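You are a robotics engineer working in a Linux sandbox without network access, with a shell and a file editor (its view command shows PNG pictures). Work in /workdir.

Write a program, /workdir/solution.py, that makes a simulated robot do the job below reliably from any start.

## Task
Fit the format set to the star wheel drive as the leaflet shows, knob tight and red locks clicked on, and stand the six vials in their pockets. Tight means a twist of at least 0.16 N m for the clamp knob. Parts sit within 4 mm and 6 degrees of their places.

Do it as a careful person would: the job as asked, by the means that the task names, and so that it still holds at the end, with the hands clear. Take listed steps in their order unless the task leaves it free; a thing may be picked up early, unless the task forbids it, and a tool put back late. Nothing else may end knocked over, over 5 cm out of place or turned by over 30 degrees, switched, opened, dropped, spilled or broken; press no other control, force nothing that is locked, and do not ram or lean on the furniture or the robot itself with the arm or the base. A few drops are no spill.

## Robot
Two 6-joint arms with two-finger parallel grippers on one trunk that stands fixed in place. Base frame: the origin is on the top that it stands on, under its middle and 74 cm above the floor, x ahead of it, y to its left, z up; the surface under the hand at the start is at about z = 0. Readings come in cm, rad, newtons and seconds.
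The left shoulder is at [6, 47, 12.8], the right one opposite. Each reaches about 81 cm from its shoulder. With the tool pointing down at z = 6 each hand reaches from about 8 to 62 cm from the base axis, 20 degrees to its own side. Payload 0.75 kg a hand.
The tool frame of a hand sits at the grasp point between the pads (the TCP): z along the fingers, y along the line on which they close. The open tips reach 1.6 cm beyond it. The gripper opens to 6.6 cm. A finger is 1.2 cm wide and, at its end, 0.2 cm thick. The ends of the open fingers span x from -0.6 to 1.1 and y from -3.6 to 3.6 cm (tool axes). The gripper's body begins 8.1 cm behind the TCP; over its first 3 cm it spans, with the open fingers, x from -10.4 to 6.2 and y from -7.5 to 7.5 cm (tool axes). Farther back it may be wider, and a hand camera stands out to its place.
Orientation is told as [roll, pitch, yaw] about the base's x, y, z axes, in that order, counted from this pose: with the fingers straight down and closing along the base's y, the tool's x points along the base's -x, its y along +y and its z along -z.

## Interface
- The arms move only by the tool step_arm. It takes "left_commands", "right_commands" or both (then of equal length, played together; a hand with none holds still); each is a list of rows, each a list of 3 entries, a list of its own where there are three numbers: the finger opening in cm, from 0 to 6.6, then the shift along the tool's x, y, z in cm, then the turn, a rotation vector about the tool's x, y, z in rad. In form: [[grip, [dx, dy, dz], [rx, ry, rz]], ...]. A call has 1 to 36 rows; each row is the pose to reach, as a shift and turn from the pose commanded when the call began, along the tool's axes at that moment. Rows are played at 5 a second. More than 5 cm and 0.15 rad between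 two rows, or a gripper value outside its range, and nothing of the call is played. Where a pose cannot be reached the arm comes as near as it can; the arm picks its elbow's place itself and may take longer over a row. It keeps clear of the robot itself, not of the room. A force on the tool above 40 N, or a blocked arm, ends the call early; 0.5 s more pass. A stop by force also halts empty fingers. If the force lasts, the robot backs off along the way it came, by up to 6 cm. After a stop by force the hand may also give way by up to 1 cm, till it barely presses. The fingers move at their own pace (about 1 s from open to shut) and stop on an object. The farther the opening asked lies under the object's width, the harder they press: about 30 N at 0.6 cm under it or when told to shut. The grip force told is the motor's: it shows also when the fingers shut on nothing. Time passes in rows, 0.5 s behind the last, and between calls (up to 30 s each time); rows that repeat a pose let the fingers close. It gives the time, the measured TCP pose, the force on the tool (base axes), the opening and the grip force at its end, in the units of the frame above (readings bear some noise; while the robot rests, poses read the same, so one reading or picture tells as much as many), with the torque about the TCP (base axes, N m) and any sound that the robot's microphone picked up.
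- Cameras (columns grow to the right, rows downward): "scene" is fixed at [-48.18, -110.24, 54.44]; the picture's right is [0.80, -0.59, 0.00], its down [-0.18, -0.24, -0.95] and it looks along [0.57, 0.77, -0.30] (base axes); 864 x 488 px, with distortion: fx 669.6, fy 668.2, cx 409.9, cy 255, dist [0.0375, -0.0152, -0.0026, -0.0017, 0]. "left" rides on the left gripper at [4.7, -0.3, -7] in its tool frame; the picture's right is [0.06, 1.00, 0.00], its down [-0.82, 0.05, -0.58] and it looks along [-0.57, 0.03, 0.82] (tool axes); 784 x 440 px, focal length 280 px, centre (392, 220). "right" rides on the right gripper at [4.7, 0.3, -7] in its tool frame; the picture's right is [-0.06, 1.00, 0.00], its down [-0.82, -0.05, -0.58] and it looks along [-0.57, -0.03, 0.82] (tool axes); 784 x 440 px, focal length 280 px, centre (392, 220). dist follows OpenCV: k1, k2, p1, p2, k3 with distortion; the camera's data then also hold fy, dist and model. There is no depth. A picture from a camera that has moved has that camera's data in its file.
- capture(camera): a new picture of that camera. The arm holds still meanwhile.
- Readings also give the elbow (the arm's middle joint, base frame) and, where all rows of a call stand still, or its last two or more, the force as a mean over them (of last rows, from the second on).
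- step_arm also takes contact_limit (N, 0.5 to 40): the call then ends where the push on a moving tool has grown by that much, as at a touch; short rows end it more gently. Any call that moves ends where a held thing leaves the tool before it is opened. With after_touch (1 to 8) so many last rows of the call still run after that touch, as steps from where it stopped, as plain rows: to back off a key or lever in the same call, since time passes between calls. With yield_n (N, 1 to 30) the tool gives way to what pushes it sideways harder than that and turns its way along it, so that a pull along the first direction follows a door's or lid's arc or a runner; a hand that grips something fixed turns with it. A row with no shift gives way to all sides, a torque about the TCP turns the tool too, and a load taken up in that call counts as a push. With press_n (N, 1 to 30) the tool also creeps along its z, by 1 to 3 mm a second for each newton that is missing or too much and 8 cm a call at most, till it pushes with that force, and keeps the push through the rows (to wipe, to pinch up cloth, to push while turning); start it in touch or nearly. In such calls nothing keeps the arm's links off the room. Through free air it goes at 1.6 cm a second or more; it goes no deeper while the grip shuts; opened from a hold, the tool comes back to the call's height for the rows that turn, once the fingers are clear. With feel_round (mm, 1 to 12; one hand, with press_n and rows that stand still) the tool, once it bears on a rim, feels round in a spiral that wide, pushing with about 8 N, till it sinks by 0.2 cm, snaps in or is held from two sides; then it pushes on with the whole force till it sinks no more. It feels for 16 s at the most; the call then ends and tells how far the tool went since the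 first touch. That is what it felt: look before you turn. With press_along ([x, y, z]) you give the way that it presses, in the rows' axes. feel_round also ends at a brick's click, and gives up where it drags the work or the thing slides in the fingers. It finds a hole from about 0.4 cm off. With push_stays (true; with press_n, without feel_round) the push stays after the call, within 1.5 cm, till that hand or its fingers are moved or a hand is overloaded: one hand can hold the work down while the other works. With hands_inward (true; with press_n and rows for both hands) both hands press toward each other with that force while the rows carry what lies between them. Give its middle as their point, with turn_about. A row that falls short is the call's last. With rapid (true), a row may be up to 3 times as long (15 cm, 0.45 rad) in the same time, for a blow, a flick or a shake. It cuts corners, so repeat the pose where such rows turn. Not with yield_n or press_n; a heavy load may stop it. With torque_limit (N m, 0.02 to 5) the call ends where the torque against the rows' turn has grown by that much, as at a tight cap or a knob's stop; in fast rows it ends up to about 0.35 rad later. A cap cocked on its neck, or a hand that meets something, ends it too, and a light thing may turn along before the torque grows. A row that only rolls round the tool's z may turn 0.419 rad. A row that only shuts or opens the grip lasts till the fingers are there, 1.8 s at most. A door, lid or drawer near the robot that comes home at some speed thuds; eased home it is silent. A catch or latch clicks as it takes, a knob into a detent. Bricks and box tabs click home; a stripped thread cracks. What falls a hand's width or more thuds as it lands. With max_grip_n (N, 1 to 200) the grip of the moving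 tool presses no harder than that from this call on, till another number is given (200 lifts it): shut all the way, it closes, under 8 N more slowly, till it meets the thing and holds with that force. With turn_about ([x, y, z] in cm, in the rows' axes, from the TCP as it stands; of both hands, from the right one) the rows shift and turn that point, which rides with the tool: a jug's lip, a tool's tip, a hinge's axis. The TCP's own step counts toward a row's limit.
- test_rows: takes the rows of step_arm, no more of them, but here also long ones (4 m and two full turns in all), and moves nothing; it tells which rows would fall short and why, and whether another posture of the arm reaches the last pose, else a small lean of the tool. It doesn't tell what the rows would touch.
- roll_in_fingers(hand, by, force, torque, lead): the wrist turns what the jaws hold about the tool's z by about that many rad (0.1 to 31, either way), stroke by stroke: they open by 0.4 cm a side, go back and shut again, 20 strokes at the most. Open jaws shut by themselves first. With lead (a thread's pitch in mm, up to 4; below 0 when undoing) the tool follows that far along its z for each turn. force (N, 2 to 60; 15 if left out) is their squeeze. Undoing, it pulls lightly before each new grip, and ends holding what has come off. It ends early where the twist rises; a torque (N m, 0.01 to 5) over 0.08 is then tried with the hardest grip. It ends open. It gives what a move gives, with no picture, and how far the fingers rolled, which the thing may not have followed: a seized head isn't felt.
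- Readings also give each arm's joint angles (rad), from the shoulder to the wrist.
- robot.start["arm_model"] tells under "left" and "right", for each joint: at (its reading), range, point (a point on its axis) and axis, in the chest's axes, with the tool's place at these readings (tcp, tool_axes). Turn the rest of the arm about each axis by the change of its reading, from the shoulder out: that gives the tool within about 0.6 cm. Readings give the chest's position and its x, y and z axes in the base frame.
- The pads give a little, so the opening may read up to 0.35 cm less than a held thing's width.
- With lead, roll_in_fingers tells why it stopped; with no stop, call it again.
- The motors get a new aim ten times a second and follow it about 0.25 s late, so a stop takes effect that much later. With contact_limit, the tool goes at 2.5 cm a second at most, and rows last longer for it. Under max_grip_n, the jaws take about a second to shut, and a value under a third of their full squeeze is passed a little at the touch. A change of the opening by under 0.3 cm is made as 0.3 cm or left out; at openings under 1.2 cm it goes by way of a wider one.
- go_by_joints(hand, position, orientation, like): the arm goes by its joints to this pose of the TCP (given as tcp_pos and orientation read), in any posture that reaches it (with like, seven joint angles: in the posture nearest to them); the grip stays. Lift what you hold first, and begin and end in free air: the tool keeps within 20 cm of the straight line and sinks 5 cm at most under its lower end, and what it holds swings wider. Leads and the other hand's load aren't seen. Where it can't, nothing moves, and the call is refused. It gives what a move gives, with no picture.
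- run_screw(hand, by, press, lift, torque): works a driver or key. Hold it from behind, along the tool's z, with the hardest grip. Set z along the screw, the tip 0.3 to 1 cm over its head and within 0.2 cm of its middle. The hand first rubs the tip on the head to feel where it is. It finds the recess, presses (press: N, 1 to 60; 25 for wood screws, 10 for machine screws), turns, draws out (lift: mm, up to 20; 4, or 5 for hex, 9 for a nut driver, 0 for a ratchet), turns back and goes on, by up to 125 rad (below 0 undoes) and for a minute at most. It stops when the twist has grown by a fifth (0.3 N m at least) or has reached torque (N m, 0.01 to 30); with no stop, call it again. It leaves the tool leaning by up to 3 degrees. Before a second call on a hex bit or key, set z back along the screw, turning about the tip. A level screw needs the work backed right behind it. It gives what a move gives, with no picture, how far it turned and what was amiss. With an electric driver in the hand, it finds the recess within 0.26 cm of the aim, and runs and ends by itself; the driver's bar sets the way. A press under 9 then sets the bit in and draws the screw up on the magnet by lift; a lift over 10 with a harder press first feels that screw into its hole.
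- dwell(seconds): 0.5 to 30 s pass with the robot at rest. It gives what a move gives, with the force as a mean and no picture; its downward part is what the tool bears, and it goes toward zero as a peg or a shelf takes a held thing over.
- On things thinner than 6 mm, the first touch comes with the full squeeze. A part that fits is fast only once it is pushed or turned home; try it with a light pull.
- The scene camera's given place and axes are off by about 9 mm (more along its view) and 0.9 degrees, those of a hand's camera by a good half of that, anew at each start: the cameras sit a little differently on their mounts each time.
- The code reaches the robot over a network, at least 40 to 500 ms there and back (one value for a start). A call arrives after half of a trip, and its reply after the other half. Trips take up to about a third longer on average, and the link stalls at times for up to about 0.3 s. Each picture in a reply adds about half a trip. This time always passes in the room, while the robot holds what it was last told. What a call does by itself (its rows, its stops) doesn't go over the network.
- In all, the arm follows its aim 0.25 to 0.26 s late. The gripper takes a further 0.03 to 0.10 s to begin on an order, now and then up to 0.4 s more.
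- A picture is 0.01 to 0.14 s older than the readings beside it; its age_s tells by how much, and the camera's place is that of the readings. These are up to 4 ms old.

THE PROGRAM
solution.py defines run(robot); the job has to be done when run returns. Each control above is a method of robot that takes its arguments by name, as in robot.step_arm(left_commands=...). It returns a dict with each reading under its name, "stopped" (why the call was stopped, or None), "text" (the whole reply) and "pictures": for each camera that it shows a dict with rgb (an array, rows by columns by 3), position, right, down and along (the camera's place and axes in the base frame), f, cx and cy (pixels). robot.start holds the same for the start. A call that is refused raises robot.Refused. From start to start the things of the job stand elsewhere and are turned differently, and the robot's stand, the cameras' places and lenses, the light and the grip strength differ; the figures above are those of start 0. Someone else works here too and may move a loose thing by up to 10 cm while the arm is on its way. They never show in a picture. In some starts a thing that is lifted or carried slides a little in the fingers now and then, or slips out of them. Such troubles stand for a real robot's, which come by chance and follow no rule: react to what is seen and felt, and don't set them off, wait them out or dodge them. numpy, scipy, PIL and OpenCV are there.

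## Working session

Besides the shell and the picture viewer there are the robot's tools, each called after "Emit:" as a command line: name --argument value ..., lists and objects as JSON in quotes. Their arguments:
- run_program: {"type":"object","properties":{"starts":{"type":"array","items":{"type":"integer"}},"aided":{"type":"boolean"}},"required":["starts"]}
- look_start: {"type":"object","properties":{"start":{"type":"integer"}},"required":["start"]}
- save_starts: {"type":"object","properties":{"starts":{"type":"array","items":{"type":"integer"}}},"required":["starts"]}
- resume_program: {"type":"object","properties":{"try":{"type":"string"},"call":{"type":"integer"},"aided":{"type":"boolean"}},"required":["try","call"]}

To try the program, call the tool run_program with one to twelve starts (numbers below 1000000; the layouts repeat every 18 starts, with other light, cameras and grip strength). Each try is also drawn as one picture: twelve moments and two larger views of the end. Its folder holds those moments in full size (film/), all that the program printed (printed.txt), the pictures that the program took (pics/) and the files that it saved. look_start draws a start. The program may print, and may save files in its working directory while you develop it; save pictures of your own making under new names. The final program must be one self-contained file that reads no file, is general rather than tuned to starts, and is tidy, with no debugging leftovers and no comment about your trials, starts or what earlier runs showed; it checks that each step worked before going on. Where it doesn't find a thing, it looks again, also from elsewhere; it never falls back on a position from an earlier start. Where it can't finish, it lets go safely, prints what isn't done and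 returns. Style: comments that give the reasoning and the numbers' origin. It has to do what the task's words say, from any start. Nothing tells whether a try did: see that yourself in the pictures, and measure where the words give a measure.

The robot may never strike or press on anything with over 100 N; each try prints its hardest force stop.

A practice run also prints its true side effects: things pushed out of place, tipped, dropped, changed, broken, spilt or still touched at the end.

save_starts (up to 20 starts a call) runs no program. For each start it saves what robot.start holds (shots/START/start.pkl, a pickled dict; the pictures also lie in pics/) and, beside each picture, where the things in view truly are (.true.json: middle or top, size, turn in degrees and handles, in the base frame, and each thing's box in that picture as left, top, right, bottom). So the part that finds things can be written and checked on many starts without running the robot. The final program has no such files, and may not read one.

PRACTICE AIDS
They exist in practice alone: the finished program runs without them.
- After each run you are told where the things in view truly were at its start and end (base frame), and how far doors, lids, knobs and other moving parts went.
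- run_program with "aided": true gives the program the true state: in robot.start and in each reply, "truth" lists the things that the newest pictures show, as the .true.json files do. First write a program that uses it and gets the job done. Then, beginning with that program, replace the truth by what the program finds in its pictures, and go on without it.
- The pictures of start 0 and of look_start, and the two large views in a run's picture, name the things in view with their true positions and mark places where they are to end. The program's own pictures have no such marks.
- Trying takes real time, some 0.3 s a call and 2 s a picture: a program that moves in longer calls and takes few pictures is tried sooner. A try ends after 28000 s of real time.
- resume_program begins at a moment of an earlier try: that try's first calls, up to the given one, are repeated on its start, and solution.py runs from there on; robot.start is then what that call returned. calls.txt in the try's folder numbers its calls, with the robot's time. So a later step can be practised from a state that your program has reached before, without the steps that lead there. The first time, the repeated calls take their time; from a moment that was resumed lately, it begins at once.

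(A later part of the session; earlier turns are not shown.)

```bash
cd /workdir; cat src/a_geom.py src/b_shape.py src/c_parts.py
```

```text
import functools

import cv2
import numpy as np
from numpy import cos, pi, sin
from numpy.linalg import inv, norm

# ---------------------------------------------------------------- geometry
# Lengths are in cm, angles in rad; a pose is a 4 x 4 matrix in the base frame.

UP = np.array([0., 0., 1.])


def rot(vector):
    return cv2.Rodrigues(np.asarray(vector, float))[0]


def rotvec(R):
    """The rotation vector of R, exact also for the smallest turns."""
    v = np.array([R[2, 1] - R[1, 2], R[0, 2] - R[2, 0], R[1, 0] - R[0, 1]]) / 2
    s, c = norm(v), (np.trace(R) - 1) / 2
    if c < -0.9:
        return cv2.Rodrigues(np.ascontiguousarray(R))[0].ravel()
    return v if s < 1e-9 else v * np.arctan2(s, c) / s


def rx(a):
    return np.array([[1, 0, 0], [0, cos(a), -sin(a)], [0, sin(a), cos(a)]])


def ry(a):
    return np.array([[cos(a), 0, sin(a)], [0, 1, 0], [-sin(a), 0, cos(a)]])


def rz(a):
    return np.array([[cos(a), -sin(a), 0], [sin(a), cos(a), 0], [0, 0, 1]])


def pose(p=(0, 0, 0), R=None):
    T = np.eye(4)
    T[:3, 3] = p
    if R is not None:
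        T[:3, :3] = R
    return T


def apply(T, points):
    return np.asarray(points, float) @ T[:3, :3].T + T[:3, 3]


def nudge(T, step):
    """T shifted by step[:3] and turned about its own origin by step[3:], in base axes."""
    return pose(T[:3, 3] + step[:3], rot(step[3:]) @ T[:3, :3])


def gap(A, B):
    """The nudge that takes B to A."""
    return np.r_[A[:3, 3] - B[:3, 3], rotvec(A[:3, :3] @ B[:3, :3].T)]


def lifted(T, height):
    return pose(UP * height) @ T


def wrap(a, period=2 * pi):
    return (a + period / 2) % period - period / 2


def heading(v):
    return np.arctan2(v[1], v[0])


def lean_of(T):
    """The angle between a pose's z axis and straight up."""
    return np.arccos(np.clip(T[2, 2], -1, 1))


def tool_turn(yaw, tilt=0.0):
    """Tool axes with the camera looking toward yaw and the fingers raised that way by tilt."""
    return rz(yaw) @ ry(pi - tilt)


# ---------------------------------------------------------------- shapes

def circle(radius, centre=(0, 0), n=32):
    a = np.arange(n) * 2 * pi / n
    return np.c_[cos(a), sin(a)] * radius + centre


def rectangle(half_x, half_y):
    return np.array([[1, 1], [-1, 1], [-1, -1], [1, -1]]) * [half_x, half_y]


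def polar(radius, angles):
    return np.c_[cos(angles), sin(angles)] * radius


class Prism:
    """An outline (anticlockwise) with holes, drawn out from z0 to z1. Every model is a list of these."""

    def __init__(self, outline, z0, z1, holes=(), pitch=0.3, edges='top bottom sides'):
        self.z0, self.z1, self.pitch, self.edges = z0, z1, pitch, edges
        self.loops = [np.asarray(outline, float)] + [np.asarray(h, float)[::-1] for h in holes]
        self.a = np.vstack(self.loops)
        self.d = np.vstack([np.roll(loop, -1, 0) - loop for loop in self.loops])
        self.rims = [self._spread(loop) for loop in self.loops]

    def _spread(self, loop):
        """Points at even steps along a loop, with its direction there."""
        d = np.roll(loop, -1, 0) - loop
        length = norm(d, axis=1)
        ends = np.cumsum(length)
        n = max(10, int(ends[-1] / self.pitch))
        s = (np.arange(n) + 0.5) * ends[-1] / n
        k = np.searchsorted(ends, s)
        along = d[k] / length[k, None]
        return loop[k] + along * (s - ends[k] + length[k])[:, None], along

    def lines(self, eye):
        """Rows of (point, direction) on the edges that face the eye."""
        found = []
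        for number, (p, along) in enumerate(self.rims):
            to_eye = eye[:2] - p
            facing = along[:, 1] * to_eye[:, 0] - along[:, 0] * to_eye[:, 1] > 0
            for name, z, open_face in (('top', self.z1, eye[2] > self.z1), ('bottom', self.z0, eye[2] < self.z0)):
                if name in self.edges and (open_face or number == 0):
                    k = facing | open_face
                    found.append(np.c_[p[k], np.full(k.sum(), z), along[k], np.zeros(k.sum())])
        if 'sides' in self.edges:
            corners = self.loops[0]
            d = self.d[:len(corners)] / norm(self.d[:len(corners)], axis=1)[:, None]
            to_eye = eye[:2] - corners
            facing = d[:, 1] * to_eye[:, 0] - d[:, 0] * to_eye[:, 1] > 0
            before = np.roll(facing, 1)
            sharp = (d * np.roll(d, 1, 0)).sum(1) < 0.7
            n = max(1, int((self.z1 - self.z0) / min(self.pitch, 0.4)))
            for z in self.z0 + (np.arange(n) + 0.5) / n * (self.z1 - self.z0):
                p = corners[(facing != before) | (facing & sharp)]
                found.append(np.c_[p, np.tile([z, 0, 0, 1], (len(p), 1))])
        return np.vstack(found) if found else np.zeros((0, 6))

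    def hides(self, points, eye):
        """Which points the eye can't see for this prism: the ray crosses a wall, or is inside at half height."""
        ray = eye - points
        ray /= norm(ray, axis=1)[:, None]
        rise = np.where(abs(ray[:, 2]) < 1e-6, 1e-6, ray[:, 2])
        span = np.sort([(self.z0 + 0.02 - points[:, 2]) / rise, (self.z1 - 0.02 - points[:, 2]) / rise], axis=0)
        # The first 0.25 cm of a ray are left out, so that an edge doesn't hide behind its own wall.
        near, far = np.maximum(span[0], 0.25)[:, None], span[1][:, None]
        to = self.a - points[:, None, :2]
        cross = ray[:, :1] * self.d[:, 1] - ray[:, 1:2] * self.d[:, 0] + 1e-12
        t = (to[..., 0] * self.d[:, 1] - to[..., 1] * self.d[:, 0]) / cross
        s = (to[..., 0] * ray[:, 1:2] - to[..., 1] * ray[:, :1]) / cross
        hit = (s >= 0) & (s < 1)
        through_wall = (hit & (t > near) & (t < far)).any(1)
        inside = (hit & (t > (near + far) / 2)).sum(1) % 2 == 1
        return (far[:, 0] > near[:, 0]) & (through_wall | inside)

    def beside(self, points):
        """How far points lie outside the outline, seen from above; below 0 inside."""
        n = len(self.loops[0])
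        to, d = points[:, None, :2] - self.a[:n], self.d[:n]
        t = np.clip((to * d).sum(2) / (d * d).sum(1), 0, 1)
        s = to[..., 1] / (d[:, 1] + 1e-12)
        inside = ((s >= 0) & (s < 1) & (s * d[:, 0] > to[..., 0])).sum(1) % 2
        return norm(to - t[..., None] * d, axis=2).min(1) * (1 - 2 * inside)

    def distance(self, points):
        """How far points lie outside the solid; below 0 inside."""
        out = np.array([self.beside(points), np.maximum(self.z0 - points[:, 2], points[:, 2] - self.z1)])
        return norm(np.maximum(out, 0), axis=0) + np.minimum(out.max(0), 0)

    def skin(self):
        """Points along its two rims."""
        p = self.rims[0][0]
        p = p[::len(p) // 24 + 1]
        return np.vstack([np.c_[p, np.full(len(p), z)] for z in (self.z0, self.z1)])


class Cylinder(Prism):
    def __init__(self, radius, z0, z1, centre=(0, 0), **options):
        super().__init__(circle(radius, centre, 48 if radius > 1 else 24), z0, z1, **options)
        self.radius, self.centre = radius, centre

    def beside(self, points):
        return norm(points[:, :2] - self.centre, axis=1) - self.radius


class Wires:
    """Straight edges that hide nothing, given as (from, to, number of points)."""

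    def __init__(self, lines):
        rows = []
        for a, b, n in lines:
            a, b = np.asarray(a, float), np.asarray(b, float)
            rows += [np.r_[a + (b - a) * t, (b - a) / norm(b - a)] for t in np.linspace(0.08, 0.92, n)]
        self.rows = np.array(rows)

    def lines(self, eye):
        return self.rows

    def hides(self, points, eye):
        return np.zeros(len(points), bool)


def visible_edges(model, X, eye, screens=()):
    """The edges of the model at X that the eye sees, in the model's frame. Screens are (model, pose) in the way."""
    local = apply(inv(X), eye)
    edges = np.vstack([prism.lines(local) for prism in model])
    for other, Y in [(model, X), *screens]:
        for prism in other:
            edges = edges[~prism.hides(apply(inv(Y) @ X, edges[:, :3]), apply(inv(Y), eye))]
    return edges


# ---------------------------------------------------------------- the parts
# Sizes were measured from close pictures, to about 0.1 mm. The drive's frame has its origin on the
# table under the shaft, and its y toward a guide.

PLATE_TOP = 1.2
SHAFT_TOP, STUD_TOP = 5.9, 8.5
POST_SHOULDER, POST_TOP = 2.78, 5.38
POSTS = rectangle(5.78, 7.4)
PLATE = ([Prism(rectangle(9.09, 12.36), 0, PLATE_TOP, pitch=1.2, edges='top'),
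          Prism(rectangle(0.697, 0.697), PLATE_TOP, SHAFT_TOP, pitch=0.45),
          Cylinder(0.386, SHAFT_TOP, STUD_TOP, edges='top sides')]
         + [Cylinder(0.797, PLATE_TOP, POST_SHOULDER, c, pitch=0.45) for c in POSTS]
         + [Cylinder(0.392, POST_SHOULDER, POST_TOP, c, edges='top sides') for c in POSTS]
         + [Cylinder(0.2, PLATE_TOP, PLATE_TOP + 0.04, c, edges='top') for c in rectangle(8.03, 11.34)])
POCKET_CIRCLE, GUIDE_CIRCLE = 6.41, 9.39


def star(outer=6.81, pocket=1.65):
    """A wheel's outline: eight round pockets in a disc, the first one on the x axis."""
    mouth = np.arccos((outer ** 2 + POCKET_CIRCLE ** 2 - pocket ** 2) / (2 * outer * POCKET_CIRCLE))
    lip = np.arccos((outer ** 2 - POCKET_CIRCLE ** 2 - pocket ** 2) / (2 * POCKET_CIRCLE * pocket))
    one = np.vstack([polar(pocket, np.linspace(-lip, lip - 2 * pi, 13)) + [POCKET_CIRCLE, 0],
                     polar(outer, np.linspace(mouth, pi / 4 - mouth, 4)[1:-1])])
    return np.vstack([one @ rz(k * pi / 4)[:2, :2].T for k in range(8)])


def band(n):
    """A guide's outline, with the origin in the middle of the band and x away from the wheel."""
    angles = np.linspace(-0.978, 0.978, n)
    return np.vstack([polar(10.71, angles), polar(8.07, angles[::-1])]) - [GUIDE_CIRCLE, 0]


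def lobes():
    angles = np.arange(72) * 2 * pi / 72
    return polar((1.98 + 0.17 * cos(6 * angles))[:, None], angles)


class Kind:
    """A kind of part. Its frame has the origin under its middle, and z up as it is fitted.

    model gives its edges and solid its bulk. The fingers take it where it is width wide, at the height
    hold, which lies depth behind their tips; they come from one of the directions in grips.
    It looks the same after a turn by period (0: after any turn).
    """

    def __init__(self, name, count, model, width, hold, depth, period=0.0, grips=range(0, 360, 15), solid=None):
        self.name, self.count, self.model, self.solid = name, count, model, solid or model
        self.width, self.hold, self.depth, self.period, self.grips = width, hold, depth, period, np.radians(grips)
        self.skin = np.vstack([prism.skin() for prism in self.solid])
        self.height, self.radius = self.skin[:, 2].max(), norm(self.skin[:, :2], axis=1).max()


RING = Kind('bronze ring', 1, [Cylinder(2.19, 0, 0.76, holes=[circle(1.03)], pitch=0.25)], 4.4, 0.42, 0.35)
WASHER = Kind('washer', 1, [Cylinder(1.885, 0, 0.76, holes=[circle(0.425)], pitch=0.2)], 3.8, 0.42, 0.35)
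WHEEL = Kind('star wheel', 2,
             [Prism(star(), 0, 0.79, pitch=0.5), Cylinder(2.05, 0.79, 2.2, holes=[rectangle(0.72, 0.72)])],
             4.1, 1.55, 0.55, period=pi / 2)
GUIDE = Kind('guide', 2,
             [Prism(band(33), 0, 1.4, [circle(0.41, (7.4 - GUIDE_CIRCLE, y), 16) for y in (-5.78, 5.78)])],
             2.64, 0.75, 0.55, period=2 * pi, grips=(90, 270))
KNOB = Kind('knob', 1, [Prism(lobes(), 1.9, 3.1, pitch=0.25), Cylinder(1.125, 0, 1.9, pitch=0.25)],
            3.75, 2.5, 0.55, period=pi / 3, grips=range(0, 360, 60))
LOCK = Kind('lock', 4, [Cylinder(1.087, 0, 1.82, pitch=0.2), Cylinder(0.81, 1.82, 2.17, pitch=0.2, edges='top')],
            2.2, 1.1, 0.7)
# Of a vial only the cap and the label have clear edges; the rest is glass.
VIAL = Kind('vial', 6, [Cylinder(1.09, 7.5, 7.8, pitch=0.2), Cylinder(1.52, 2.0, 4.66)], 3.0, 5.1, 0.7,
            solid=[Cylinder(1.5, 0, 6.5), Cylinder(1.1, 6.5, 7.8)])
KINDS = [RING, WHEEL, WASHER, KNOB, GUIDE, LOCK, VIAL]

# What else stands on the table: the leaflet, an A3 card that leans back 25 degrees on a stand (its
# frame lies at the middle of its foot), and a black board.
LEAFLET_TOP = 29.7 * np.array([sin(0.44), 0, cos(0.44)])
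LEAFLET = [Wires([([0, -21, 0.2], [0, 21, 0.2], 40)] + [([0, y, 0.2], LEAFLET_TOP + [0, y, 0], 25) for y in (-21, 21)])]
LEAFLET_BULK = [Prism([[0, 0], [20, 0], [14, 27.5], [12.6, 27.5]], -21, 21)]   # drawn from the side
BOARD = [Prism(rectangle(11, 4), 0, 1.2, pitch=0.8)]

# The corners of a finger's outline as its own camera sees it, in tool axes, with y counted from the pad.
FINGER_OUTLINE = np.array([[1.58, 1.81, -2.2], [0.83, 0.17, 1.6], [0.83, -0.03, 1.63], [-0.18, 0.0, 1.62],
                           [-1.86, 0.46, -3.0]])
FINGER_TIP = 1.62


def finger_model(opening):
    lines = []
    for side in (-1, 1):
        knuckle, tip_outer, tip_near, tip_far, root = (FINGER_OUTLINE + [0, opening / 2, 0]) * [1, side, 1]
        lines += [(tip_outer, knuckle, 20), (tip_near, tip_far, 8), (tip_far, root, 20)]
    return [Wires(lines)]


@functools.cache
def hand_points(opening):
    """Points on the hand in tool axes, each with the room that it needs. The body is as the task gives it."""
    rows = []
    for z in (FINGER_TIP, 1.0, 0.3, -0.5, -1.3, -2.2, -3.3, -4.5, -6):
        back = FINGER_TIP - z
        for x in np.linspace(-0.2 - 0.36 * back, 0.85 + 0.2 * back, 3):
            for y in (0, min(0.2 + 0.43 * back, 3)):
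                rows += [[x, side * (opening / 2 + y), z, 0.06 * back] for side in (-1, 1)]
    for x in np.linspace(-10.4, 6.2, 8):
        for y in np.linspace(-1, 1, 7) * (7.5 if abs(x) < 4 else 3):
            rows += [[x, y, z, 0.7] for z in (-8.1, -11.1, -14)]
    rows += [[0, 0, z, 6] for z in (-17, -20)]
    return np.array(rows)
```

```bash
cd /workdir; cat src/d_vision.py src/e_arm.py
```

```text
# ---------------------------------------------------------------- pictures

class View:
    """A hand camera's picture with the camera's corrected pose."""

    def __init__(self, picture, camera):
        self.rgb = np.ascontiguousarray(picture['rgb'])
        self.smooth = cv2.GaussianBlur(self.rgb.astype(np.float32), (0, 0), 0.6)
        self.f, self.centre = picture['f'], np.array([picture['cx'], picture['cy']])
        self.camera = camera
        self.blocked = np.zeros(self.rgb.shape[:2], bool)

    @property
    def eye(self):
        return self.camera[:3, 3]

    def block_fingers(self, tool, opening):
        """Marks the pixels that the hand's own fingers cover: they fill the lower corners."""
        mask = np.zeros(self.blocked.shape, np.uint8)
        for side in (-1, 1):
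            corners = self.project(apply(tool, (FINGER_OUTLINE + [0, opening / 2, 0]) * [1, side, 1]))
            knuckle, tip_outer, tip_near, tip_far, root = corners
            down = tip_far + (root - tip_far) * 8
            outline = [knuckle + [side * 2000, -20], knuckle + [0, -12], knuckle, tip_outer, tip_near, tip_far,
                       down, down + [side * 2000, 0]]
            cv2.fillPoly(mask, [np.round(outline).astype(np.int32)], 1)
        self.blocked = cv2.dilate(mask, np.ones((7, 7), np.uint8)) > 0

    def project(self, points):
        q = (np.asarray(points, float) - self.eye) @ self.camera[:3, :3]
        return q[..., :2] / np.maximum(q[..., 2:], 0.01) * self.f + self.centre

    def rays(self, pixels):
        xy = (np.asarray(pixels, float) - self.centre) / self.f
        return np.concatenate([xy, np.ones(xy.shape[:-1] + (1,))], -1) @ self.camera[:3, :3].T

    def on_plane(self, pixels, z):
        d = self.rays(pixels)
        return self.eye + d * (z - self.eye[2]) / np.minimum(d[..., 2:], -1e-3)

    def shows(self, pixels):
        """Which pixels lie in the picture and off the fingers."""
        u, v = np.moveaxis(np.round(np.clip(pixels, -9, 9999)).astype(int), -1, 0)
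        rows, columns = self.blocked.shape
        inside = (u > 2) & (u < columns - 3) & (v > 2) & (v < rows - 3)
        return inside & ~self.blocked[np.clip(v, 0, rows - 1), np.clip(u, 0, columns - 1)]

    def trace(self, X, edges):
        """Where the edges of a model at X lie in the picture, and their normals there."""
        points = apply(X, edges[..., :3])
        pixels = self.project(points)
        along = self.project(points + 0.01 * edges[..., 3:] @ X[:3, :3].T) - pixels
        along /= norm(along, axis=-1)[..., None] + 1e-12
        return pixels, along[..., ::-1] * [-1, 1]

    def sample(self, pixels):
        pixels = pixels.astype(np.float32)
        return cv2.remap(self.smooth, pixels[..., 0], pixels[..., 1], cv2.INTER_LINEAR,
                         borderMode=cv2.BORDER_REPLICATE)

    def find_edges(self, pixels, normals, spread):
        """How far along each normal the likeliest colour step lies, and its weight from 0 to 1."""
        s = np.arange(-2 * spread - 2.5, 2 * spread + 2.6, 0.5)
        line = pixels[:, None] + s[:, None] * normals[:, None]
        side = (normals[:, ::-1] * [-1, 1])[:, None]
        left, middle, right = (self.sample(line + k * side) for k in (-1, 0, 1))
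        mean = (left + middle + right) / 3
        step = norm(mean[:, 4:] - mean[:, :-4], axis=2) / 2
        # A step that runs along the normal instead of across it belongs to another edge.
        step = np.maximum(step - 0.5 * norm(right - left, axis=2)[:, 2:-2] / 2, 0)
        a, b, c, s = step[:, :-2], step[:, 1:-1], step[:, 2:], s[3:-3]
        score = np.where((b >= a) & (b > c), b / (b + 8) * np.exp(-0.5 * (s / spread) ** 2), 0)
        i, j = np.arange(len(pixels)), score.argmax(1)
        a, b, c = a[i, j], b[i, j], c[i, j]
        shift = s[j] + 0.5 * np.clip(0.5 * (a - c) / (a - 2 * b + c - 1e-9), -1, 1)
        # The cameras' grain makes steps of up to about 3 grey levels a pixel.
        return shift, np.where(score[i, j] > 0, b ** 2 / (b ** 2 + 16), 0)

    def edge_maps(self, slack):
        """For 8 normal directions: the strength of the best such edge within slack pixels, from 0 to 1."""
        image = cv2.GaussianBlur(self.smooth, (0, 0), 0.8)
        gx, gy = cv2.Sobel(image, -1, 1, 0) / 8, cv2.Sobel(image, -1, 0, 1) / 8
        kernel = cv2.getStructuringElement(cv2.MORPH_ELLIPSE, (2 * slack + 1,) * 2)
        maps = []
        for a in np.arange(8) * pi / 8:
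            across = norm(gx * np.float32(cos(a)) + gy * np.float32(sin(a)), axis=2)
            along = norm(gy * np.float32(cos(a)) - gx * np.float32(sin(a)), axis=2)
            step = np.maximum(across - 2 * along, 0) * ~self.blocked
            maps.append(cv2.dilate((step ** 2 / (step ** 2 + 16)).astype(np.float32), kernel))
        return np.array(maps)


class Fit:
    """A model's pose X fitted to the edges in some views.

    sigma is how far the guess may be off (3 shifts, 3 turns, along axes). quality is the share of the
    model's edge points that found an edge within a pixel, and info the pictures' own certainty.
    """

    def __init__(self, views, model, guess, sigma, screens=(), spreads=(4, 3, 2, 1.5, 1), start=None, axes=np.eye(3)):
        self.X = guess if start is None else start
        axes = np.kron(np.eye(2), axes)
        prior = axes @ np.diag(1 / np.asarray(sigma, float) ** 2) @ axes.T
        self.quality, self.count, self.info = 0.0, 0, np.zeros((6, 6))
        for k, spread in enumerate(spreads):
            if k in (0, len(spreads) - 2):
                edges = [visible_edges(model, self.X, view.eye, screens) for view in views]
            parts = [self._measure(view, e, spread) for view, e in zip(views, edges)]
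            J, shift, weight = (np.concatenate(column) for column in zip(*parts))
            if len(shift) < 10:
                self.quality = 0.0
                return
            step = np.zeros(6)
            for _ in range(5):
                miss = shift - J @ step
                # Neighbouring points err together, so each counts as if it were 1 px off.
                w = weight / (1 + (miss / (0.6 * spread)) ** 2)
                self.info = J.T @ (J * w[:, None])
                step = np.linalg.solve(self.info + prior, J.T @ (w * shift) + prior @ gap(guess, self.X))
            self.X = nudge(self.X, step)
            self.count = len(shift)
            self.quality = float(np.mean(weight * np.exp(-0.5 * ((shift - J @ step) / 0.7) ** 2)))

    def _measure(self, view, edges, spread):
        pixels, normals = view.trace(self.X, edges)
        k = view.shows(pixels)
        if not k.any():
            return np.zeros((0, 6)), np.zeros(0), np.zeros(0)
        pixels, normals, arms = pixels[k], normals[k], edges[k, :3] @ self.X[:3, :3].T
        depth = (arms + self.X[:3, 3] - view.eye) @ view.camera[:3, 2]
        pull = np.c_[normals * view.f, -(normals * (pixels - view.centre)).sum(1)] / depth[:, None]
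        pull = pull @ view.camera[:3, :3].T
        return (np.c_[pull, np.cross(arms, pull)], *view.find_edges(pixels, normals, spread))


def best_places(view, model, poses, slack, keep):
    """Those of many poses at which the model meets most edges. The poses must show it from about the same side."""
    poses = np.array(poses)
    edges = visible_edges(model, poses[len(poses) // 2], view.eye)
    maps = view.edge_maps(slack)
    scores = []
    for batch in np.array_split(poses, len(poses) // 500 + 1):
        turned = batch[:, :3, :3].transpose(0, 2, 1)
        world = np.concatenate([edges[:, :3] @ turned + batch[:, None, :3, 3], edges[:, 3:] @ turned], 2)
        pixels, normals = view.trace(np.eye(4), world)
        seen = view.shows(pixels)
        u, v = np.moveaxis(np.round(pixels * seen[..., None]).astype(int), -1, 0)
        way = np.round(np.arctan2(normals[..., 1], normals[..., 0]) / (pi / 8)).astype(int) % 8
        # A hidden point counts a little, about as much as one that meets an edge by chance.
        scores.append(np.where(seen, maps[way, v, u], 0.3).mean(1))
    return [poses[k] for k in np.argsort(-np.concatenate(scores))[:keep]]


# ---------------------------------------------------------------- the arms

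OPEN = 6.6
JOINTS = [0, 1, 3, 4, 5, 6]   # the third of the seven readings is a joint that these arms don't have


class Trouble(Exception):
    """A step didn't work; it may be tried again."""


class Arm:
    """One arm. Its joints are counted alike for both arms: waist, shoulder, elbow, roll, pitch, roll.

    The motors' readings are off by a constant angle in each joint, and the camera sits a little off on
    its mount. Calibration finds both; every pose that goes in or out here is a true one.
    """

    def __init__(self, robot, name):
        self.robot, self.name = robot, name
        self.side = 1 if name == 'left' else -1
        model, chest = robot.start['arm_model'][name], np.array(robot.start['chest position'])
        shoulder, elbow, wrist = np.array(model['point'])[[1, 3, 5]]
        self.shoulder = shoulder + chest
        self.upper, self.fore, self.hand = norm(elbow - shoulder), norm(wrist - elbow), norm(model['tcp'] - wrist)
        self.crank = np.arccos((elbow - shoulder)[2] / self.upper) - model['at'][1]
        self.limits = np.array(model['range'])[JOINTS]
        s = self.side
        axes = np.array([[0.06 * s, -0.818, -0.573], [0.998, 0.049 * s, 0.035 * s], [0, -0.574, 0.819]])
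        self.given_mount = pose([4.7, -0.3 * s, -7], rot(rotvec(axes)))
        self.errors = np.zeros(17)     # 6 joint offsets, the camera's nudge on its mount, the base's shift and lean
        self.biases = []               # of the TCP readings against the poses that come with the pictures
        self.grip = OPEN
        self.load, self.hold = None, None      # the thing in the fingers, and its pose in tool axes
        self.read(robot.start)
        self.lag = np.zeros(6)         # how far each joint's command leads its reading

    # -- kinematics

    def forward(self, q):
        base = rz(q[0])
        R = base @ ry(q[1] + q[2])
        wrist = self.shoulder + base @ ry(q[1] + self.crank) @ UP * self.upper + R[:, 2] * self.fore
        R = R @ rz(q[3]) @ ry(q[4]) @ rz(q[5])
        return pose(wrist + R[:, 2] * self.hand, R)

    def inverse(self, T):
        """The joints for a pose, elbow up and wrist unflipped; too far a pose gets the stretched arm."""
        w = T[:3, 3] - T[:3, 2] * self.hand - self.shoulder
        a, b = self.upper, self.fore
        d = np.clip(norm(w), 5, a + b - 0.01)
        upper = np.arctan2(norm(w[:2]), w[2]) - np.arccos((a * a + d * d - b * b) / (2 * a * d))
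        q = [heading(w), upper - self.crank, np.arccos((d * d - a * a - b * b) / (2 * a * b)) + self.crank]
        R = (rz(q[0]) @ ry(q[1] + q[2])).T @ T[:3, :3]
        return np.r_[q, np.arctan2(R[1, 2], R[0, 2]), np.arccos(np.clip(R[2, 2], -1, 1)), np.arctan2(R[2, 1], -R[2, 0])]

    def base(self, errors):
        return pose(self.shoulder + errors[12:15], rot([*errors[15:], 0])) @ pose(-self.shoulder)

    def tool_at(self, q, errors=None):
        errors = self.errors if errors is None else errors
        return self.base(errors) @ self.forward(q + errors[:6])

    def mount(self, errors=None):
        return nudge(self.given_mount, (self.errors if errors is None else errors)[6:12])

    def joints_for(self, T):
        return self.inverse(inv(self.base(self.errors)) @ T) - self.errors[:6]

    def stretch(self, T):
        """The wrist's distance from the shoulder; the arm is straight at 60.6."""
        return norm(T[:3, 3] - T[:3, 2] * self.hand - self.shoulder)

    def reaches(self, T, stretch=57.5):
        """Near full stretch the joints' friction reads as 30 N and more, and the hand can't be guided."""
        if self.stretch(T) > stretch:
            return False
        q = self.joints_for(T)
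        return bool((q > self.limits[:, 0] + 0.1).all() and (q < self.limits[:, 1] - 0.1).all()
                    and q[4] > 0.3 and abs(q[3]) < 1.6 and self.elbow_is_clear(q))

    def elbow_is_clear(self, q, slack=0.0):
        """A folded arm leans back. On the left a wall stands beside the table, so there the block at the
        top of the upper arm (10 cm wide, 5 deep) stays within 13 cm of the shoulder."""
        corners = np.array([[-2.5, 5, 32.5], [-2.5, -5, 32.5]]) @ (rz(q[0]) @ ry(q[1])).T
        return self.side < 0 or corners[:, 1].max() < 13 + slack

    @property
    def tool(self):
        return self.tool_at(self.q)

    # -- readings

    def read(self, reply):
        roll, pitch, yaw = reply[self.name + '_orientation']
        self.reading = pose(reply[self.name + '_tcp_pos'], rz(yaw) @ ry(pitch) @ rx(roll) @ ry(pi))
        bias = np.median(self.biases, 0) if self.biases else np.zeros(6)
        self.q = self.inverse(nudge(self.reading, bias))
        self.opening = reply[self.name + '_opening']

    def look(self):
        picture = self.robot.capture(camera=self.name)['pictures'][self.name]
        axes = np.array([picture['right'], picture['down'], picture['along']]).T
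        read = pose(picture['position'], rot(rotvec(axes))) @ inv(self.given_mount)
        self.biases.append(gap(read, self.reading))
        q = self.inverse(read)
        view = View(picture, self.tool_at(q) @ self.mount())
        view.arm, view.q, view.tool = self, q, self.tool_at(q)
        view.block_fingers(view.tool, self.opening)
        return view

    # -- motion

    def play_band(self, q):
        """How far each joint's command must lead for it to move down and up: its friction, as measured.

        The shoulder's grows with the reach, as it then carries more.
        """
        reach = self.upper * sin(q[1] + self.crank) + self.fore * sin(q[1] + q[2])
        shoulder = (-0.012 - 0.0007 * max(reach - 28, -8), 0.014 - 0.0002 * (reach - 28))
        return np.array([[-0.003, shoulder[0], -0.009, -0.003, -0.004, -0.004],
                         [0.003, shoulder[1], 0.007, 0.003, 0.004, 0.004]])

    def send(self, commands, **options):
        """Plays rows that lead to these commanded joints, counted from the present command."""
        back = inv(self.forward(self.q + self.lag))
        steps = [back @ self.forward(q) for q in commands]
        rows = [[float(self.grip), T[:3, 3].tolist(), rotvec(T[:3, :3]).tolist()] for T in steps]
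        reply = self.robot.step_arm(**{self.name + '_commands': rows}, **options)
        self.read(reply)
        self.lag = commands[-1] - self.q
        return reply

    def follow(self, path, rest=0):
        """Goes through free air along these joints, one set a row, with the friction allowed for."""
        while len(path):
            # A call has 36 rows at most, and a row's rotation vector can't pass half a turn.
            turns = [norm(gap(self.forward(q), self.reading)[3:]) for q in path[:34]]
            n = next((k for k, turn in enumerate(turns) if turn > 2.8), len(turns))
            part, path = path[:n], path[n:]
            begin, turned_at, lag, commands = self.q, self.q, self.lag, []
            for q in part:
                low, high = self.play_band(q)
                moved = q - turned_at
                wanted = np.where(moved > 0.001, high, np.where(moved < -0.001, low, lag))
                lag = lag + np.clip(wanted - lag, -0.02, 0.02) if len(commands) < len(part) - 1 else wanted
                turned_at = np.where(abs(moved) > 0.001, q, turned_at)
                commands.append(q + lag)
            reply = self.send(commands + commands[-1:] * (0 if len(path) else rest))
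            # A joint that has moved stands at the edge of its band, wherever the command was thought to be.
            slid = (abs(self.q - begin) > 0.006) & ((self.q - begin) * lag > 0)
            self.lag = np.where(slid, lag, np.clip(self.lag, low, high))
            if reply['stopped'] or norm(gap(self.forward(self.q), self.forward(part[-1]))[:3]) > 3:
                raise Trouble(f'the {self.name} arm was held up ({reply["stopped"]})')

    def rows_between(self, at, length, turn, speed):
        """Joints along at(0..1), eased in and out, at no more than speed cm and 0.12 rad a row."""
        n = int(1.2 * max(length / speed, turn / 0.12)) + 1
        t = np.arange(1, n + 1) / n
        return [at(s) for s in t - 0.2 * sin(2 * pi * t) / (2 * pi)]

    def line(self, begin, goal, speed=2.5):
        """The joints on the straight way between two poses."""
        step = gap(goal, begin)
        return self.rows_between(lambda s: self.joints_for(nudge(begin, step * s)),
                                 norm(step[:3]), norm(step[3:]), speed)

    def move(self, goal, speed=2.5, rest=0):
        self.follow(self.line(self.tool, goal, speed), rest)

    def swing(self, begin, end):
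        """The joints on the way between two sets, never lower than the straight line between their ends."""
        heights = [self.tool_at(q)[2, 3] for q in (begin, end)]

        def at(s):
            q = begin + (end - begin) * s
            T = self.tool_at(q)
            return self.joints_for(lifted(T, max(0, heights[0] + (heights[1] - heights[0]) * s - T[2, 3])))

        way = [self.tool_at(at(s)) for s in np.linspace(0, 1, 13)]
        steps = np.array([gap(a, b) for a, b in zip(way, way[1:])])
        return self.rows_between(at, 12 * norm(steps[:, :3], axis=1).max(), 12 * norm(steps[:, 3:], axis=1).max(), 3.4)

    def settle(self, goal, point=(0, 0, 0), across=0.05, height=0.15, turn=0.012, tries=7):
        """Corrects until a point of the tool lies that near to where the goal puts it. Tells whether it does.

        The shoulder and the elbow stick and then jump, so small corrections are left to the other joints.
        """
        scale = np.array([across, across, height, turn, turn, turn])
        tip = pose(point)
        for attempt in range(tries + 1):
            here = self.tool @ tip
            miss = gap(goal @ tip, here) / scale
            if max(norm(miss[:2]), abs(miss[2]), norm(miss[3:])) < 1:
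                return True
            if attempt == tries:
                return False
            J = np.array([gap(self.tool_at(self.q + e) @ tip, here) for e in np.eye(6) * 1e-5]).T / 1e-5 / scale[:, None]
            best = None
            for free, cost in (([0, 3, 4, 5], 0), ([0, 2, 3, 4, 5], 0.15), ([0, 1, 2, 3, 4, 5], 0.45)):
                step = np.zeros(6)
                step[free] = np.linalg.solve(J[:, free].T @ J[:, free] + np.eye(len(free)) * 200, J[:, free].T @ miss)
                cost += norm(miss - J @ step) ** 2
                if best is None or cost < best[0]:
                    best = cost, step
            n = int(abs(best[1]).max() / 0.04) + 1
            self.follow([self.q + best[1] * (k + 1) / n for k in range(n)], rest=1)

    def set_grip(self, opening, **options):
        self.grip = opening
        return self.send([self.q + self.lag], **options)

    def press(self, force, rows=3, **options):
        """Pushes straight down. The robot moves the command itself, so its lead is known only roughly afterward."""
        down = self.reading[:3, :3].T @ -UP
        reply = self.send([self.q + self.lag] * rows, press_n=force, press_along=down.tolist(), **options)
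        self.lag = np.clip(self.lag, *self.play_band(self.q))
        return reply
```

```bash
cd /workdir; cat src/f_calib.py src/g_bench.py src/h_plan.py src/i_travel.py
```

```text
# ---------------------------------------------------------------- calibration

class Calibration:
    """Finds the arms' errors and the drive's place together, from all views of the drive so far."""

    # What the task says of the errors: some degrees at the wrist, and half a cm and half a degree at a camera.
    ARM_SIGMA = np.r_[0.025, 0.01, 0.015, 0.035, 0.035, 0.035, [0.45] * 3, [0.007] * 3, 0.3, 0.3, 0.1, 0.004, 0.004]
    READING_SIGMA = np.r_[[0.015] * 3, [0.0007] * 3]

    def __init__(self, arms):
        self.arms = arms
        self.place = None              # x, y and yaw of the drive
        self.sightings = []
        self.finger_fits = []

    @property
    def drive(self):
        return self.drive_at(self.place)

    @staticmethod
    def drive_at(place):
        return pose([place[0], place[1], 0], rz(place[2]))

    def add_fingers(self, view):
        """The open fingers in a picture tell how the camera sits on its mount."""
        arm = view.arm
        own = View(dict(rgb=view.rgb, f=view.f, cx=view.centre[0], cy=view.centre[1]), arm.given_mount)
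        model, steps = finger_model(arm.opening), np.arange(-1.5, 1.51, 0.15)
        if any(a is arm for a, _, _ in self.finger_fits):
            guesses = [arm.given_mount @ inv(arm.mount())]
        else:
            guesses = best_places(own, model, [pose([x, y, z]) for x in steps for y in steps for z in steps], 3, 6)
        fit = max((Fit([own], model, X, [1, 1, 1, 0.02, 0.02, 0.02]) for X in guesses), key=lambda f: f.quality)
        if fit.quality > 0.75:
            # Every picture shows the same fingers, so more of them add little: 0.4 mm and 0.2 degrees remain.
            weight = inv(inv(fit.info + np.eye(6)) + np.diag(np.r_[[0.08] * 3, [0.008] * 3] ** 2))
            self.finger_fits.append((arm, fit.X, np.linalg.cholesky(weight).T))
            self.solve()

    def add_drive(self, view, fit):
        lever = np.eye(6)
        lever[:3, 3:] = np.cross(np.eye(3), fit.X[:3, 3] - view.tool[:3, 3]).T
        spread = inv(fit.info + np.eye(6) * 0.01) + lever @ np.diag(self.READING_SIGMA ** 2) @ lever.T
        if self.place is None:
            self.place = np.r_[fit.X[:2, 3], heading(fit.X[:3, 0])]
        self.sightings.append((view.arm, view.q, view.camera, fit.X, np.linalg.cholesky(inv(spread)).T))
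        self.solve()

    def misfits(self, x):
        errors = dict(zip(self.arms, x[3:].reshape(2, -1)))
        drive, mounts = self.drive_at(x[:3]), {arm: arm.mount(errors[arm]) for arm in self.arms}
        rows = [root @ gap(X, camera @ inv(arm.tool_at(q, errors[arm]) @ mounts[arm]) @ drive)
                for arm, q, camera, X, root in self.sightings]
        rows += [root @ gap(X, arm.given_mount @ inv(mounts[arm])) for arm, X, root in self.finger_fits]
        return np.array(rows)

    def solve(self):
        x = np.r_[np.zeros(3) if self.place is None else self.place, self.arms[0].errors, self.arms[1].errors]
        prior = np.r_[[1e-6] * 3, np.tile(1 / self.ARM_SIGMA ** 2, 2)]
        for attempt in range(3):
            r = self.misfits(x)
            if attempt < 2:
                J = np.array([(self.misfits(x + e) - r).ravel() for e in np.eye(len(x)) * 1e-5]).T / 1e-5
            # After the first step, a view that disagrees with the rest counts less.
            w = np.repeat(1 / (1 + (attempt > 0) * (r ** 2).sum(1) / 25), 6)
            x -= np.linalg.solve(J.T @ (J * w[:, None]) + np.diag(prior), J.T @ (w * r.ravel()) + prior * x)
        if self.place is not None:
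            self.place = x[:3]
        for arm, errors in zip(self.arms, x[3:].reshape(2, -1)):
            arm.errors = errors


# ---------------------------------------------------------------- what stands where

class Thing:
    def __init__(self, kind, X):
        self.kind, self.X = kind, X
        self.fitted = False

    @property
    def middle(self):
        return apply(self.X, UP * self.kind.height / 2)


class Body:
    """Something in the way: prisms at a pose, and the room to be left around them."""

    def __init__(self, prisms, X, room=0.0):
        self.prisms, self.X, self.room, self.back = prisms, X, room, inv(X)
        corners = np.vstack([np.c_[p.a, np.full(len(p.a), z)] for p in prisms for z in (p.z0, p.z1)])
        self.low, self.high = corners.min(0), corners.max(0)

    def clearance(self, points, needs):
        """The least gap to points that need so much room each; gaps over 3 cm don't matter."""
        local = apply(self.back, points)
        reach = (needs + self.room + 3)[:, None]
        near = ((local > self.low - reach) & (local < self.high + reach)).all(1)
        if not near.any():
            return 3.0
        return min((prism.distance(local[near]) - needs[near]).min() for prism in self.prisms) - self.room


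class Bench:
    """The table with all that is known to stand on it."""

    def __init__(self, arms, calibration):
        self.calibration = calibration
        self.things = []
        self.leaflet = self.board = None
        # The robot itself: a mast that leans back from a round foot, and each arm's plate and waist.
        self.robot = [Body([Cylinder(4.7, 0, 5), Cylinder(3.5, 5, 12)], pose(), 0.6),
                      Body([Cylinder(2.2, 0, 60)], pose([0, 0, 10], ry(-0.42)), 2.5)]
        self.robot += [Body([Cylinder(10.5, 0, 1.2), Cylinder(7.5, 0, 9), Cylinder(6.5, 9, 22)],
                            pose(arm.shoulder * [1, 1, 0]), 0.6) for arm in arms]

    @property
    def drive(self):
        return self.calibration.drive

    def loose(self, kind=None):
        return [t for t in self.things if not t.fitted and kind in (None, t.kind)]

    def on_table(self, points, border=0.0):
        """The table is 80 by 120 cm, and the drive stands 37 cm from its far edge."""
        x, y, _ = np.moveaxis(apply(inv(self.drive), points), -1, 0)
        return (x > border - 43) & (x < 37 - border) & (abs(y) < 60 - border)

    def fixtures(self):
        """Walls stand just beyond the table's far and left edges."""
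        bodies = [Body(PLATE[:-4], self.drive),
                  Body([Prism(rectangle(20, 100), 0, 90)], self.drive @ pose([57, 0, 0])),
                  Body([Prism(rectangle(100, 20), 0, 90)], self.drive @ pose([0, 84, 0]))]
        if self.leaflet is not None:
            bodies.append(Body(LEAFLET_BULK, self.leaflet @ pose(R=rx(pi / 2)), 0.3))
        if self.board is not None:
            bodies.append(Body(BOARD, self.board))
        return bodies + self.robot

    def bodies(self, without=None):
        return self.fixtures() + [Body(t.kind.solid, t.X) for t in self.things if t is not without]

    def floor(self, point, without=None):
        """The height of what a part would lie on at this place."""
        flat = [(PLATE[:1], self.drive)] + [(BOARD, self.board)] * (self.board is not None)
        flat += [(t.kind.solid, t.X) for t in self.things if t.kind in (WHEEL, GUIDE) and t is not without]
        return max([0] + [X[2, 3] + prism.z1 for model, X in flat for prism in model
                          if prism.beside(apply(inv(X), [point]))[0] < 0])

    def screens(self, without=None):
        """What may hide a part's edges."""
        return [(PLATE[:-4], self.drive)] + [(t.kind.solid, t.X) for t in self.things if t is not without]


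def clearances(bodies, T, points):
    """The gaps between points (tool axes, with the room that each needs) and the table and each body."""
    placed = apply(T, points[:, :3])
    return np.array([(placed[:, 2] - points[:, 3]).min()] + [body.clearance(placed, points[:, 3]) for body in bodies])


# ---------------------------------------------------------------- choosing grasps

STEP = np.radians(15)


def grasp(kind, yaw, tilt):
    """The tool's pose in the part's frame. Only the last cm of the fingers touches, around x = 0.3."""
    R = tool_turn(yaw, tilt)
    pad = np.array([0.0 if kind is KNOB and abs(tilt) < 0.01 else 0.3, 0, FINGER_TIP - kind.depth])
    hold = kind.hold
    if abs(tilt) < 1 and kind in (RING, WASHER, WHEEL, GUIDE):
        # On a flat part, the lower corner of a tilted fingertip must not reach deeper than a level one.
        hold += max((R @ (pad - [x, 0, FINGER_TIP]))[2] for x in (-0.2, 0.85)) - kind.depth
    return pose(UP * hold - R @ pad, R)


def jaw_opening(kind):
    """Wide enough for a part that is 5 mm off, or a knob taken across its lobes."""
    return min(OPEN, kind.width + (1.6 if kind is KNOB else 1.1))


def pose_cost(arm, bodies, T, opening, rise):
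    """How awkward it is to come down to T from rise cm above; infinite where that can't be done."""
    if T[2, 2] > -0.5 or abs(T[2, 1]) > 0.6 or not arm.reaches(T) or not arm.reaches(lifted(T, rise), 58.6):
        return np.inf
    gaps = clearances(bodies, T, hand_points(opening))
    if gaps.min() < 0:
        return np.inf
    q = arm.joints_for(T)
    strain = (max(arm.stretch(lifted(T, rise)) - 52, 0) / 5) ** 2 + q[3] ** 2 + (q[5] / 2.2) ** 2 + max(0.8 - q[4], 0) * 4
    return strain + 6 * np.exp(-gaps[1:] / 0.35).sum() + 0.5 * np.exp(-gaps[1:] / 1.2).sum()


class Move:
    """One arm takes a part with the grasp (yaw, tilt) and brings it to the pose goal."""

    def __init__(self, cost, arm, yaw, tilt, goal):
        self.cost, self.arm, self.yaw, self.tilt, self.goal = cost, arm, yaw, tilt, goal


class Planner:
    """Weighs the ways to bring one part somewhere, with the table as it is now."""

    # Tilts of the fingers against the part's axis; those past 50 degrees serve to turn a part over.
    TILTS = np.radians(np.arange(-170, 181, 10))

    def __init__(self, arms, bench, thing):
        self.arms, self.bench, self.thing, self.kind = arms, bench, thing, thing.kind
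        self.bodies = bench.bodies(without=thing)
        self.known = {}

    def costs(self, arm, X, tilt, rise):
        """The cost of each direction of the grasp, for the part at X."""
        key = arm.name, X.tobytes(), tilt, rise
            self.known[key] = np.array([pose_cost(arm, self.bodies, X @ grasp(self.kind, yaw, tilt), jaw_opening(self.kind), rise)
                                        for yaw in self.kind.grips])

    def move(self, X, goal, rise=4.0, most_tilt=pi, tilt_cost=3.0):
        """The best single move from X to goal, or None. The goal may be turned as the part's symmetry allows."""
        best, grips = None, self.kind.grips
        turns = grips[:, None] - grips
        alike = abs(wrap(turns, self.kind.period or STEP)) < 1e-6
        for tilt in sorted(self.TILTS[abs(self.TILTS) <= most_tilt], key=abs):
            base = tilt_cost * tilt ** 2
            for arm in self.arms:
                if best and base > best.cost:
                    return best
                taking = self.costs(arm, X, tilt, 5.0)
                if taking.min() == np.inf:
                    continue
                total = np.where(alike, base + taking[:, None] + self.costs(arm, goal, tilt, rise), np.inf)
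                # All else being equal, the wrist had better roll little between the two places.
                total = total + 0.1 * abs(wrap(heading(goal[:3, 0]) - heading(X[:3, 0]) - turns))
                i, j = np.unravel_index(total.argmin(), total.shape)
                if total[i, j] < (best.cost if best else np.inf):
                    best = Move(total[i, j], arm, grips[i], tilt, goal @ pose(R=rz(-turns[i, j])))
        return best

    def free_places(self):
        """Places on the bare table with room for the part and the fingers, roomy ones first, 5 cm apart."""
        grid = np.array([[x, y, 0.5] for x in np.arange(8, 60, 1.5) for y in np.arange(-40, 40, 1.5)])
        room = np.min([prism.distance(apply(body.back, grid)) - body.room for body in self.bodies for prism in body.prisms], 0)
        need = 4.0 if self.kind is GUIDE else self.kind.radius + 1.2
        places = []
        for k in np.argsort(-room):
            if room[k] > need and self.bench.on_table(grid[k], 8) and all(norm(grid[k] - p) > 5 for p in places):
                places.append(grid[k])
        return [p * [1, 1, 0] for p in places]

    def has_room(self, X):
        skin = np.c_[self.kind.skin, np.zeros(len(self.kind.skin))]
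        return clearances(self.bodies, X, skin)[1:].min() > 1.0

    def stopover(self, goal, rise, most_tilt):
        """The best move to a free place from which one more move leads to the goal, or None."""
        X, best = self.thing.X, None
        places = sorted(self.free_places(), key=lambda p: max(norm(p - arm.shoulder) for arm in self.arms))
        tried = 0
        for place in places:
            for yaw in np.arange(12) * pi / 6 if self.kind is GUIDE else [0]:
                Y = pose(place, rz(yaw))
                first = self.has_room(Y) and self.move(X, Y, tilt_cost=3.0 * (lean_of(X) < 0.8))
                second = first and self.move(Y, goal, rise, most_tilt)
                if second:
                    tried += 1
                    first.cost += second.cost
                    if not best or first.cost < best.cost:
                        best = first
            if tried >= 4:
                break
        return best


# ---------------------------------------------------------------- getting about

SAFE_HEIGHT = 11.5   # a cm over the fitted knob, the highest thing but the leaflet


def carried_points(arm):
    """The points of the hand and of what it holds."""
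    points = hand_points(round(min(max(arm.opening, arm.grip), OPEN), 1))
    if arm.load:
        skin = apply(arm.hold, arm.load.kind.skin)
        points = np.vstack([points, np.c_[skin, np.zeros(len(skin))]])
    return points


def aloft(arm, T, floor, radius=np.inf):
    """T raised until all that the hand carries is above floor, and drawn in to radius from the waist.

    Where the arm couldn't hold the tool like that, it is tipped about the TCP.
    """
    out = (T[:3, 3] - arm.shoulder) * [1, 1, 0]
    pull = out * min(radius / norm(out) - 1, 0)
    points = carried_points(arm)[:, :3]
    for tip in sorted(np.arange(-0.8, 0.81, 0.1), key=abs):
        U = nudge(T, np.r_[pull, tip * np.cross(out, UP) / norm(out)])
        U = lifted(U, max(floor - apply(U, points)[:, 2].min(), 0))
        if arm.reaches(U, 58.8):
            return U
    return None


def way_to(arm, bodies, goal, rise=0.0):
    """Joints for a clear way to goal: rise cm straight up, then over everything, and down. None if there is none."""
    points = carried_points(arm)
    begin = lifted(arm.tool, rise)
    up = arm.line(arm.tool, begin) + [arm.joints_for(begin)] if rise else []

    def is_clear(path, room):
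        return all(arm.elbow_is_clear(q, 1.0) and clearances(bodies, arm.tool_at(q), points).min() > room for q in path)

    step = gap(goal, begin)
    if norm(step[:2]) < 6 and norm(step[3:]) < 0.6 and is_clear(arm.line(begin, goal, 1.0)[:-1], 0.3):
        return up + arm.line(begin, goal)
    for floor, radius in [(SAFE_HEIGHT + extra, r) for extra in (0, 6, 12) for r in (np.inf, 50, 42, 33)]:
        stops = [aloft(arm, begin, floor), aloft(arm, begin, floor, radius), aloft(arm, goal, floor, radius), aloft(arm, goal, floor)]
        if any(T is None for T in stops):
            continue
        joints = [arm.joints_for(T) for T in stops]
        over = [q for a, b in zip(joints, joints[1:]) if norm(a - b) > 0.001 for q in arm.swing(a, b)]
        climb, descent = arm.line(begin, stops[0], 3.0), arm.line(stops[3], goal, 3.0)
        if is_clear(over, 0.8) and is_clear(climb + descent, 0):
            return up + climb + over + descent
    return None


def viewpoint(arm, target, distance, yaw, tilt, row=110):
    """The tool's pose for a picture that shows target in that row of its middle column."""
    R = tool_turn(yaw, tilt)
    ray = R @ arm.mount()[:3, :3] @ np.array([0, (row - 220) / 280, 1])
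    return pose(np.asarray(target) - ray / norm(ray) * distance - R @ arm.mount()[:3, 3], R)
```

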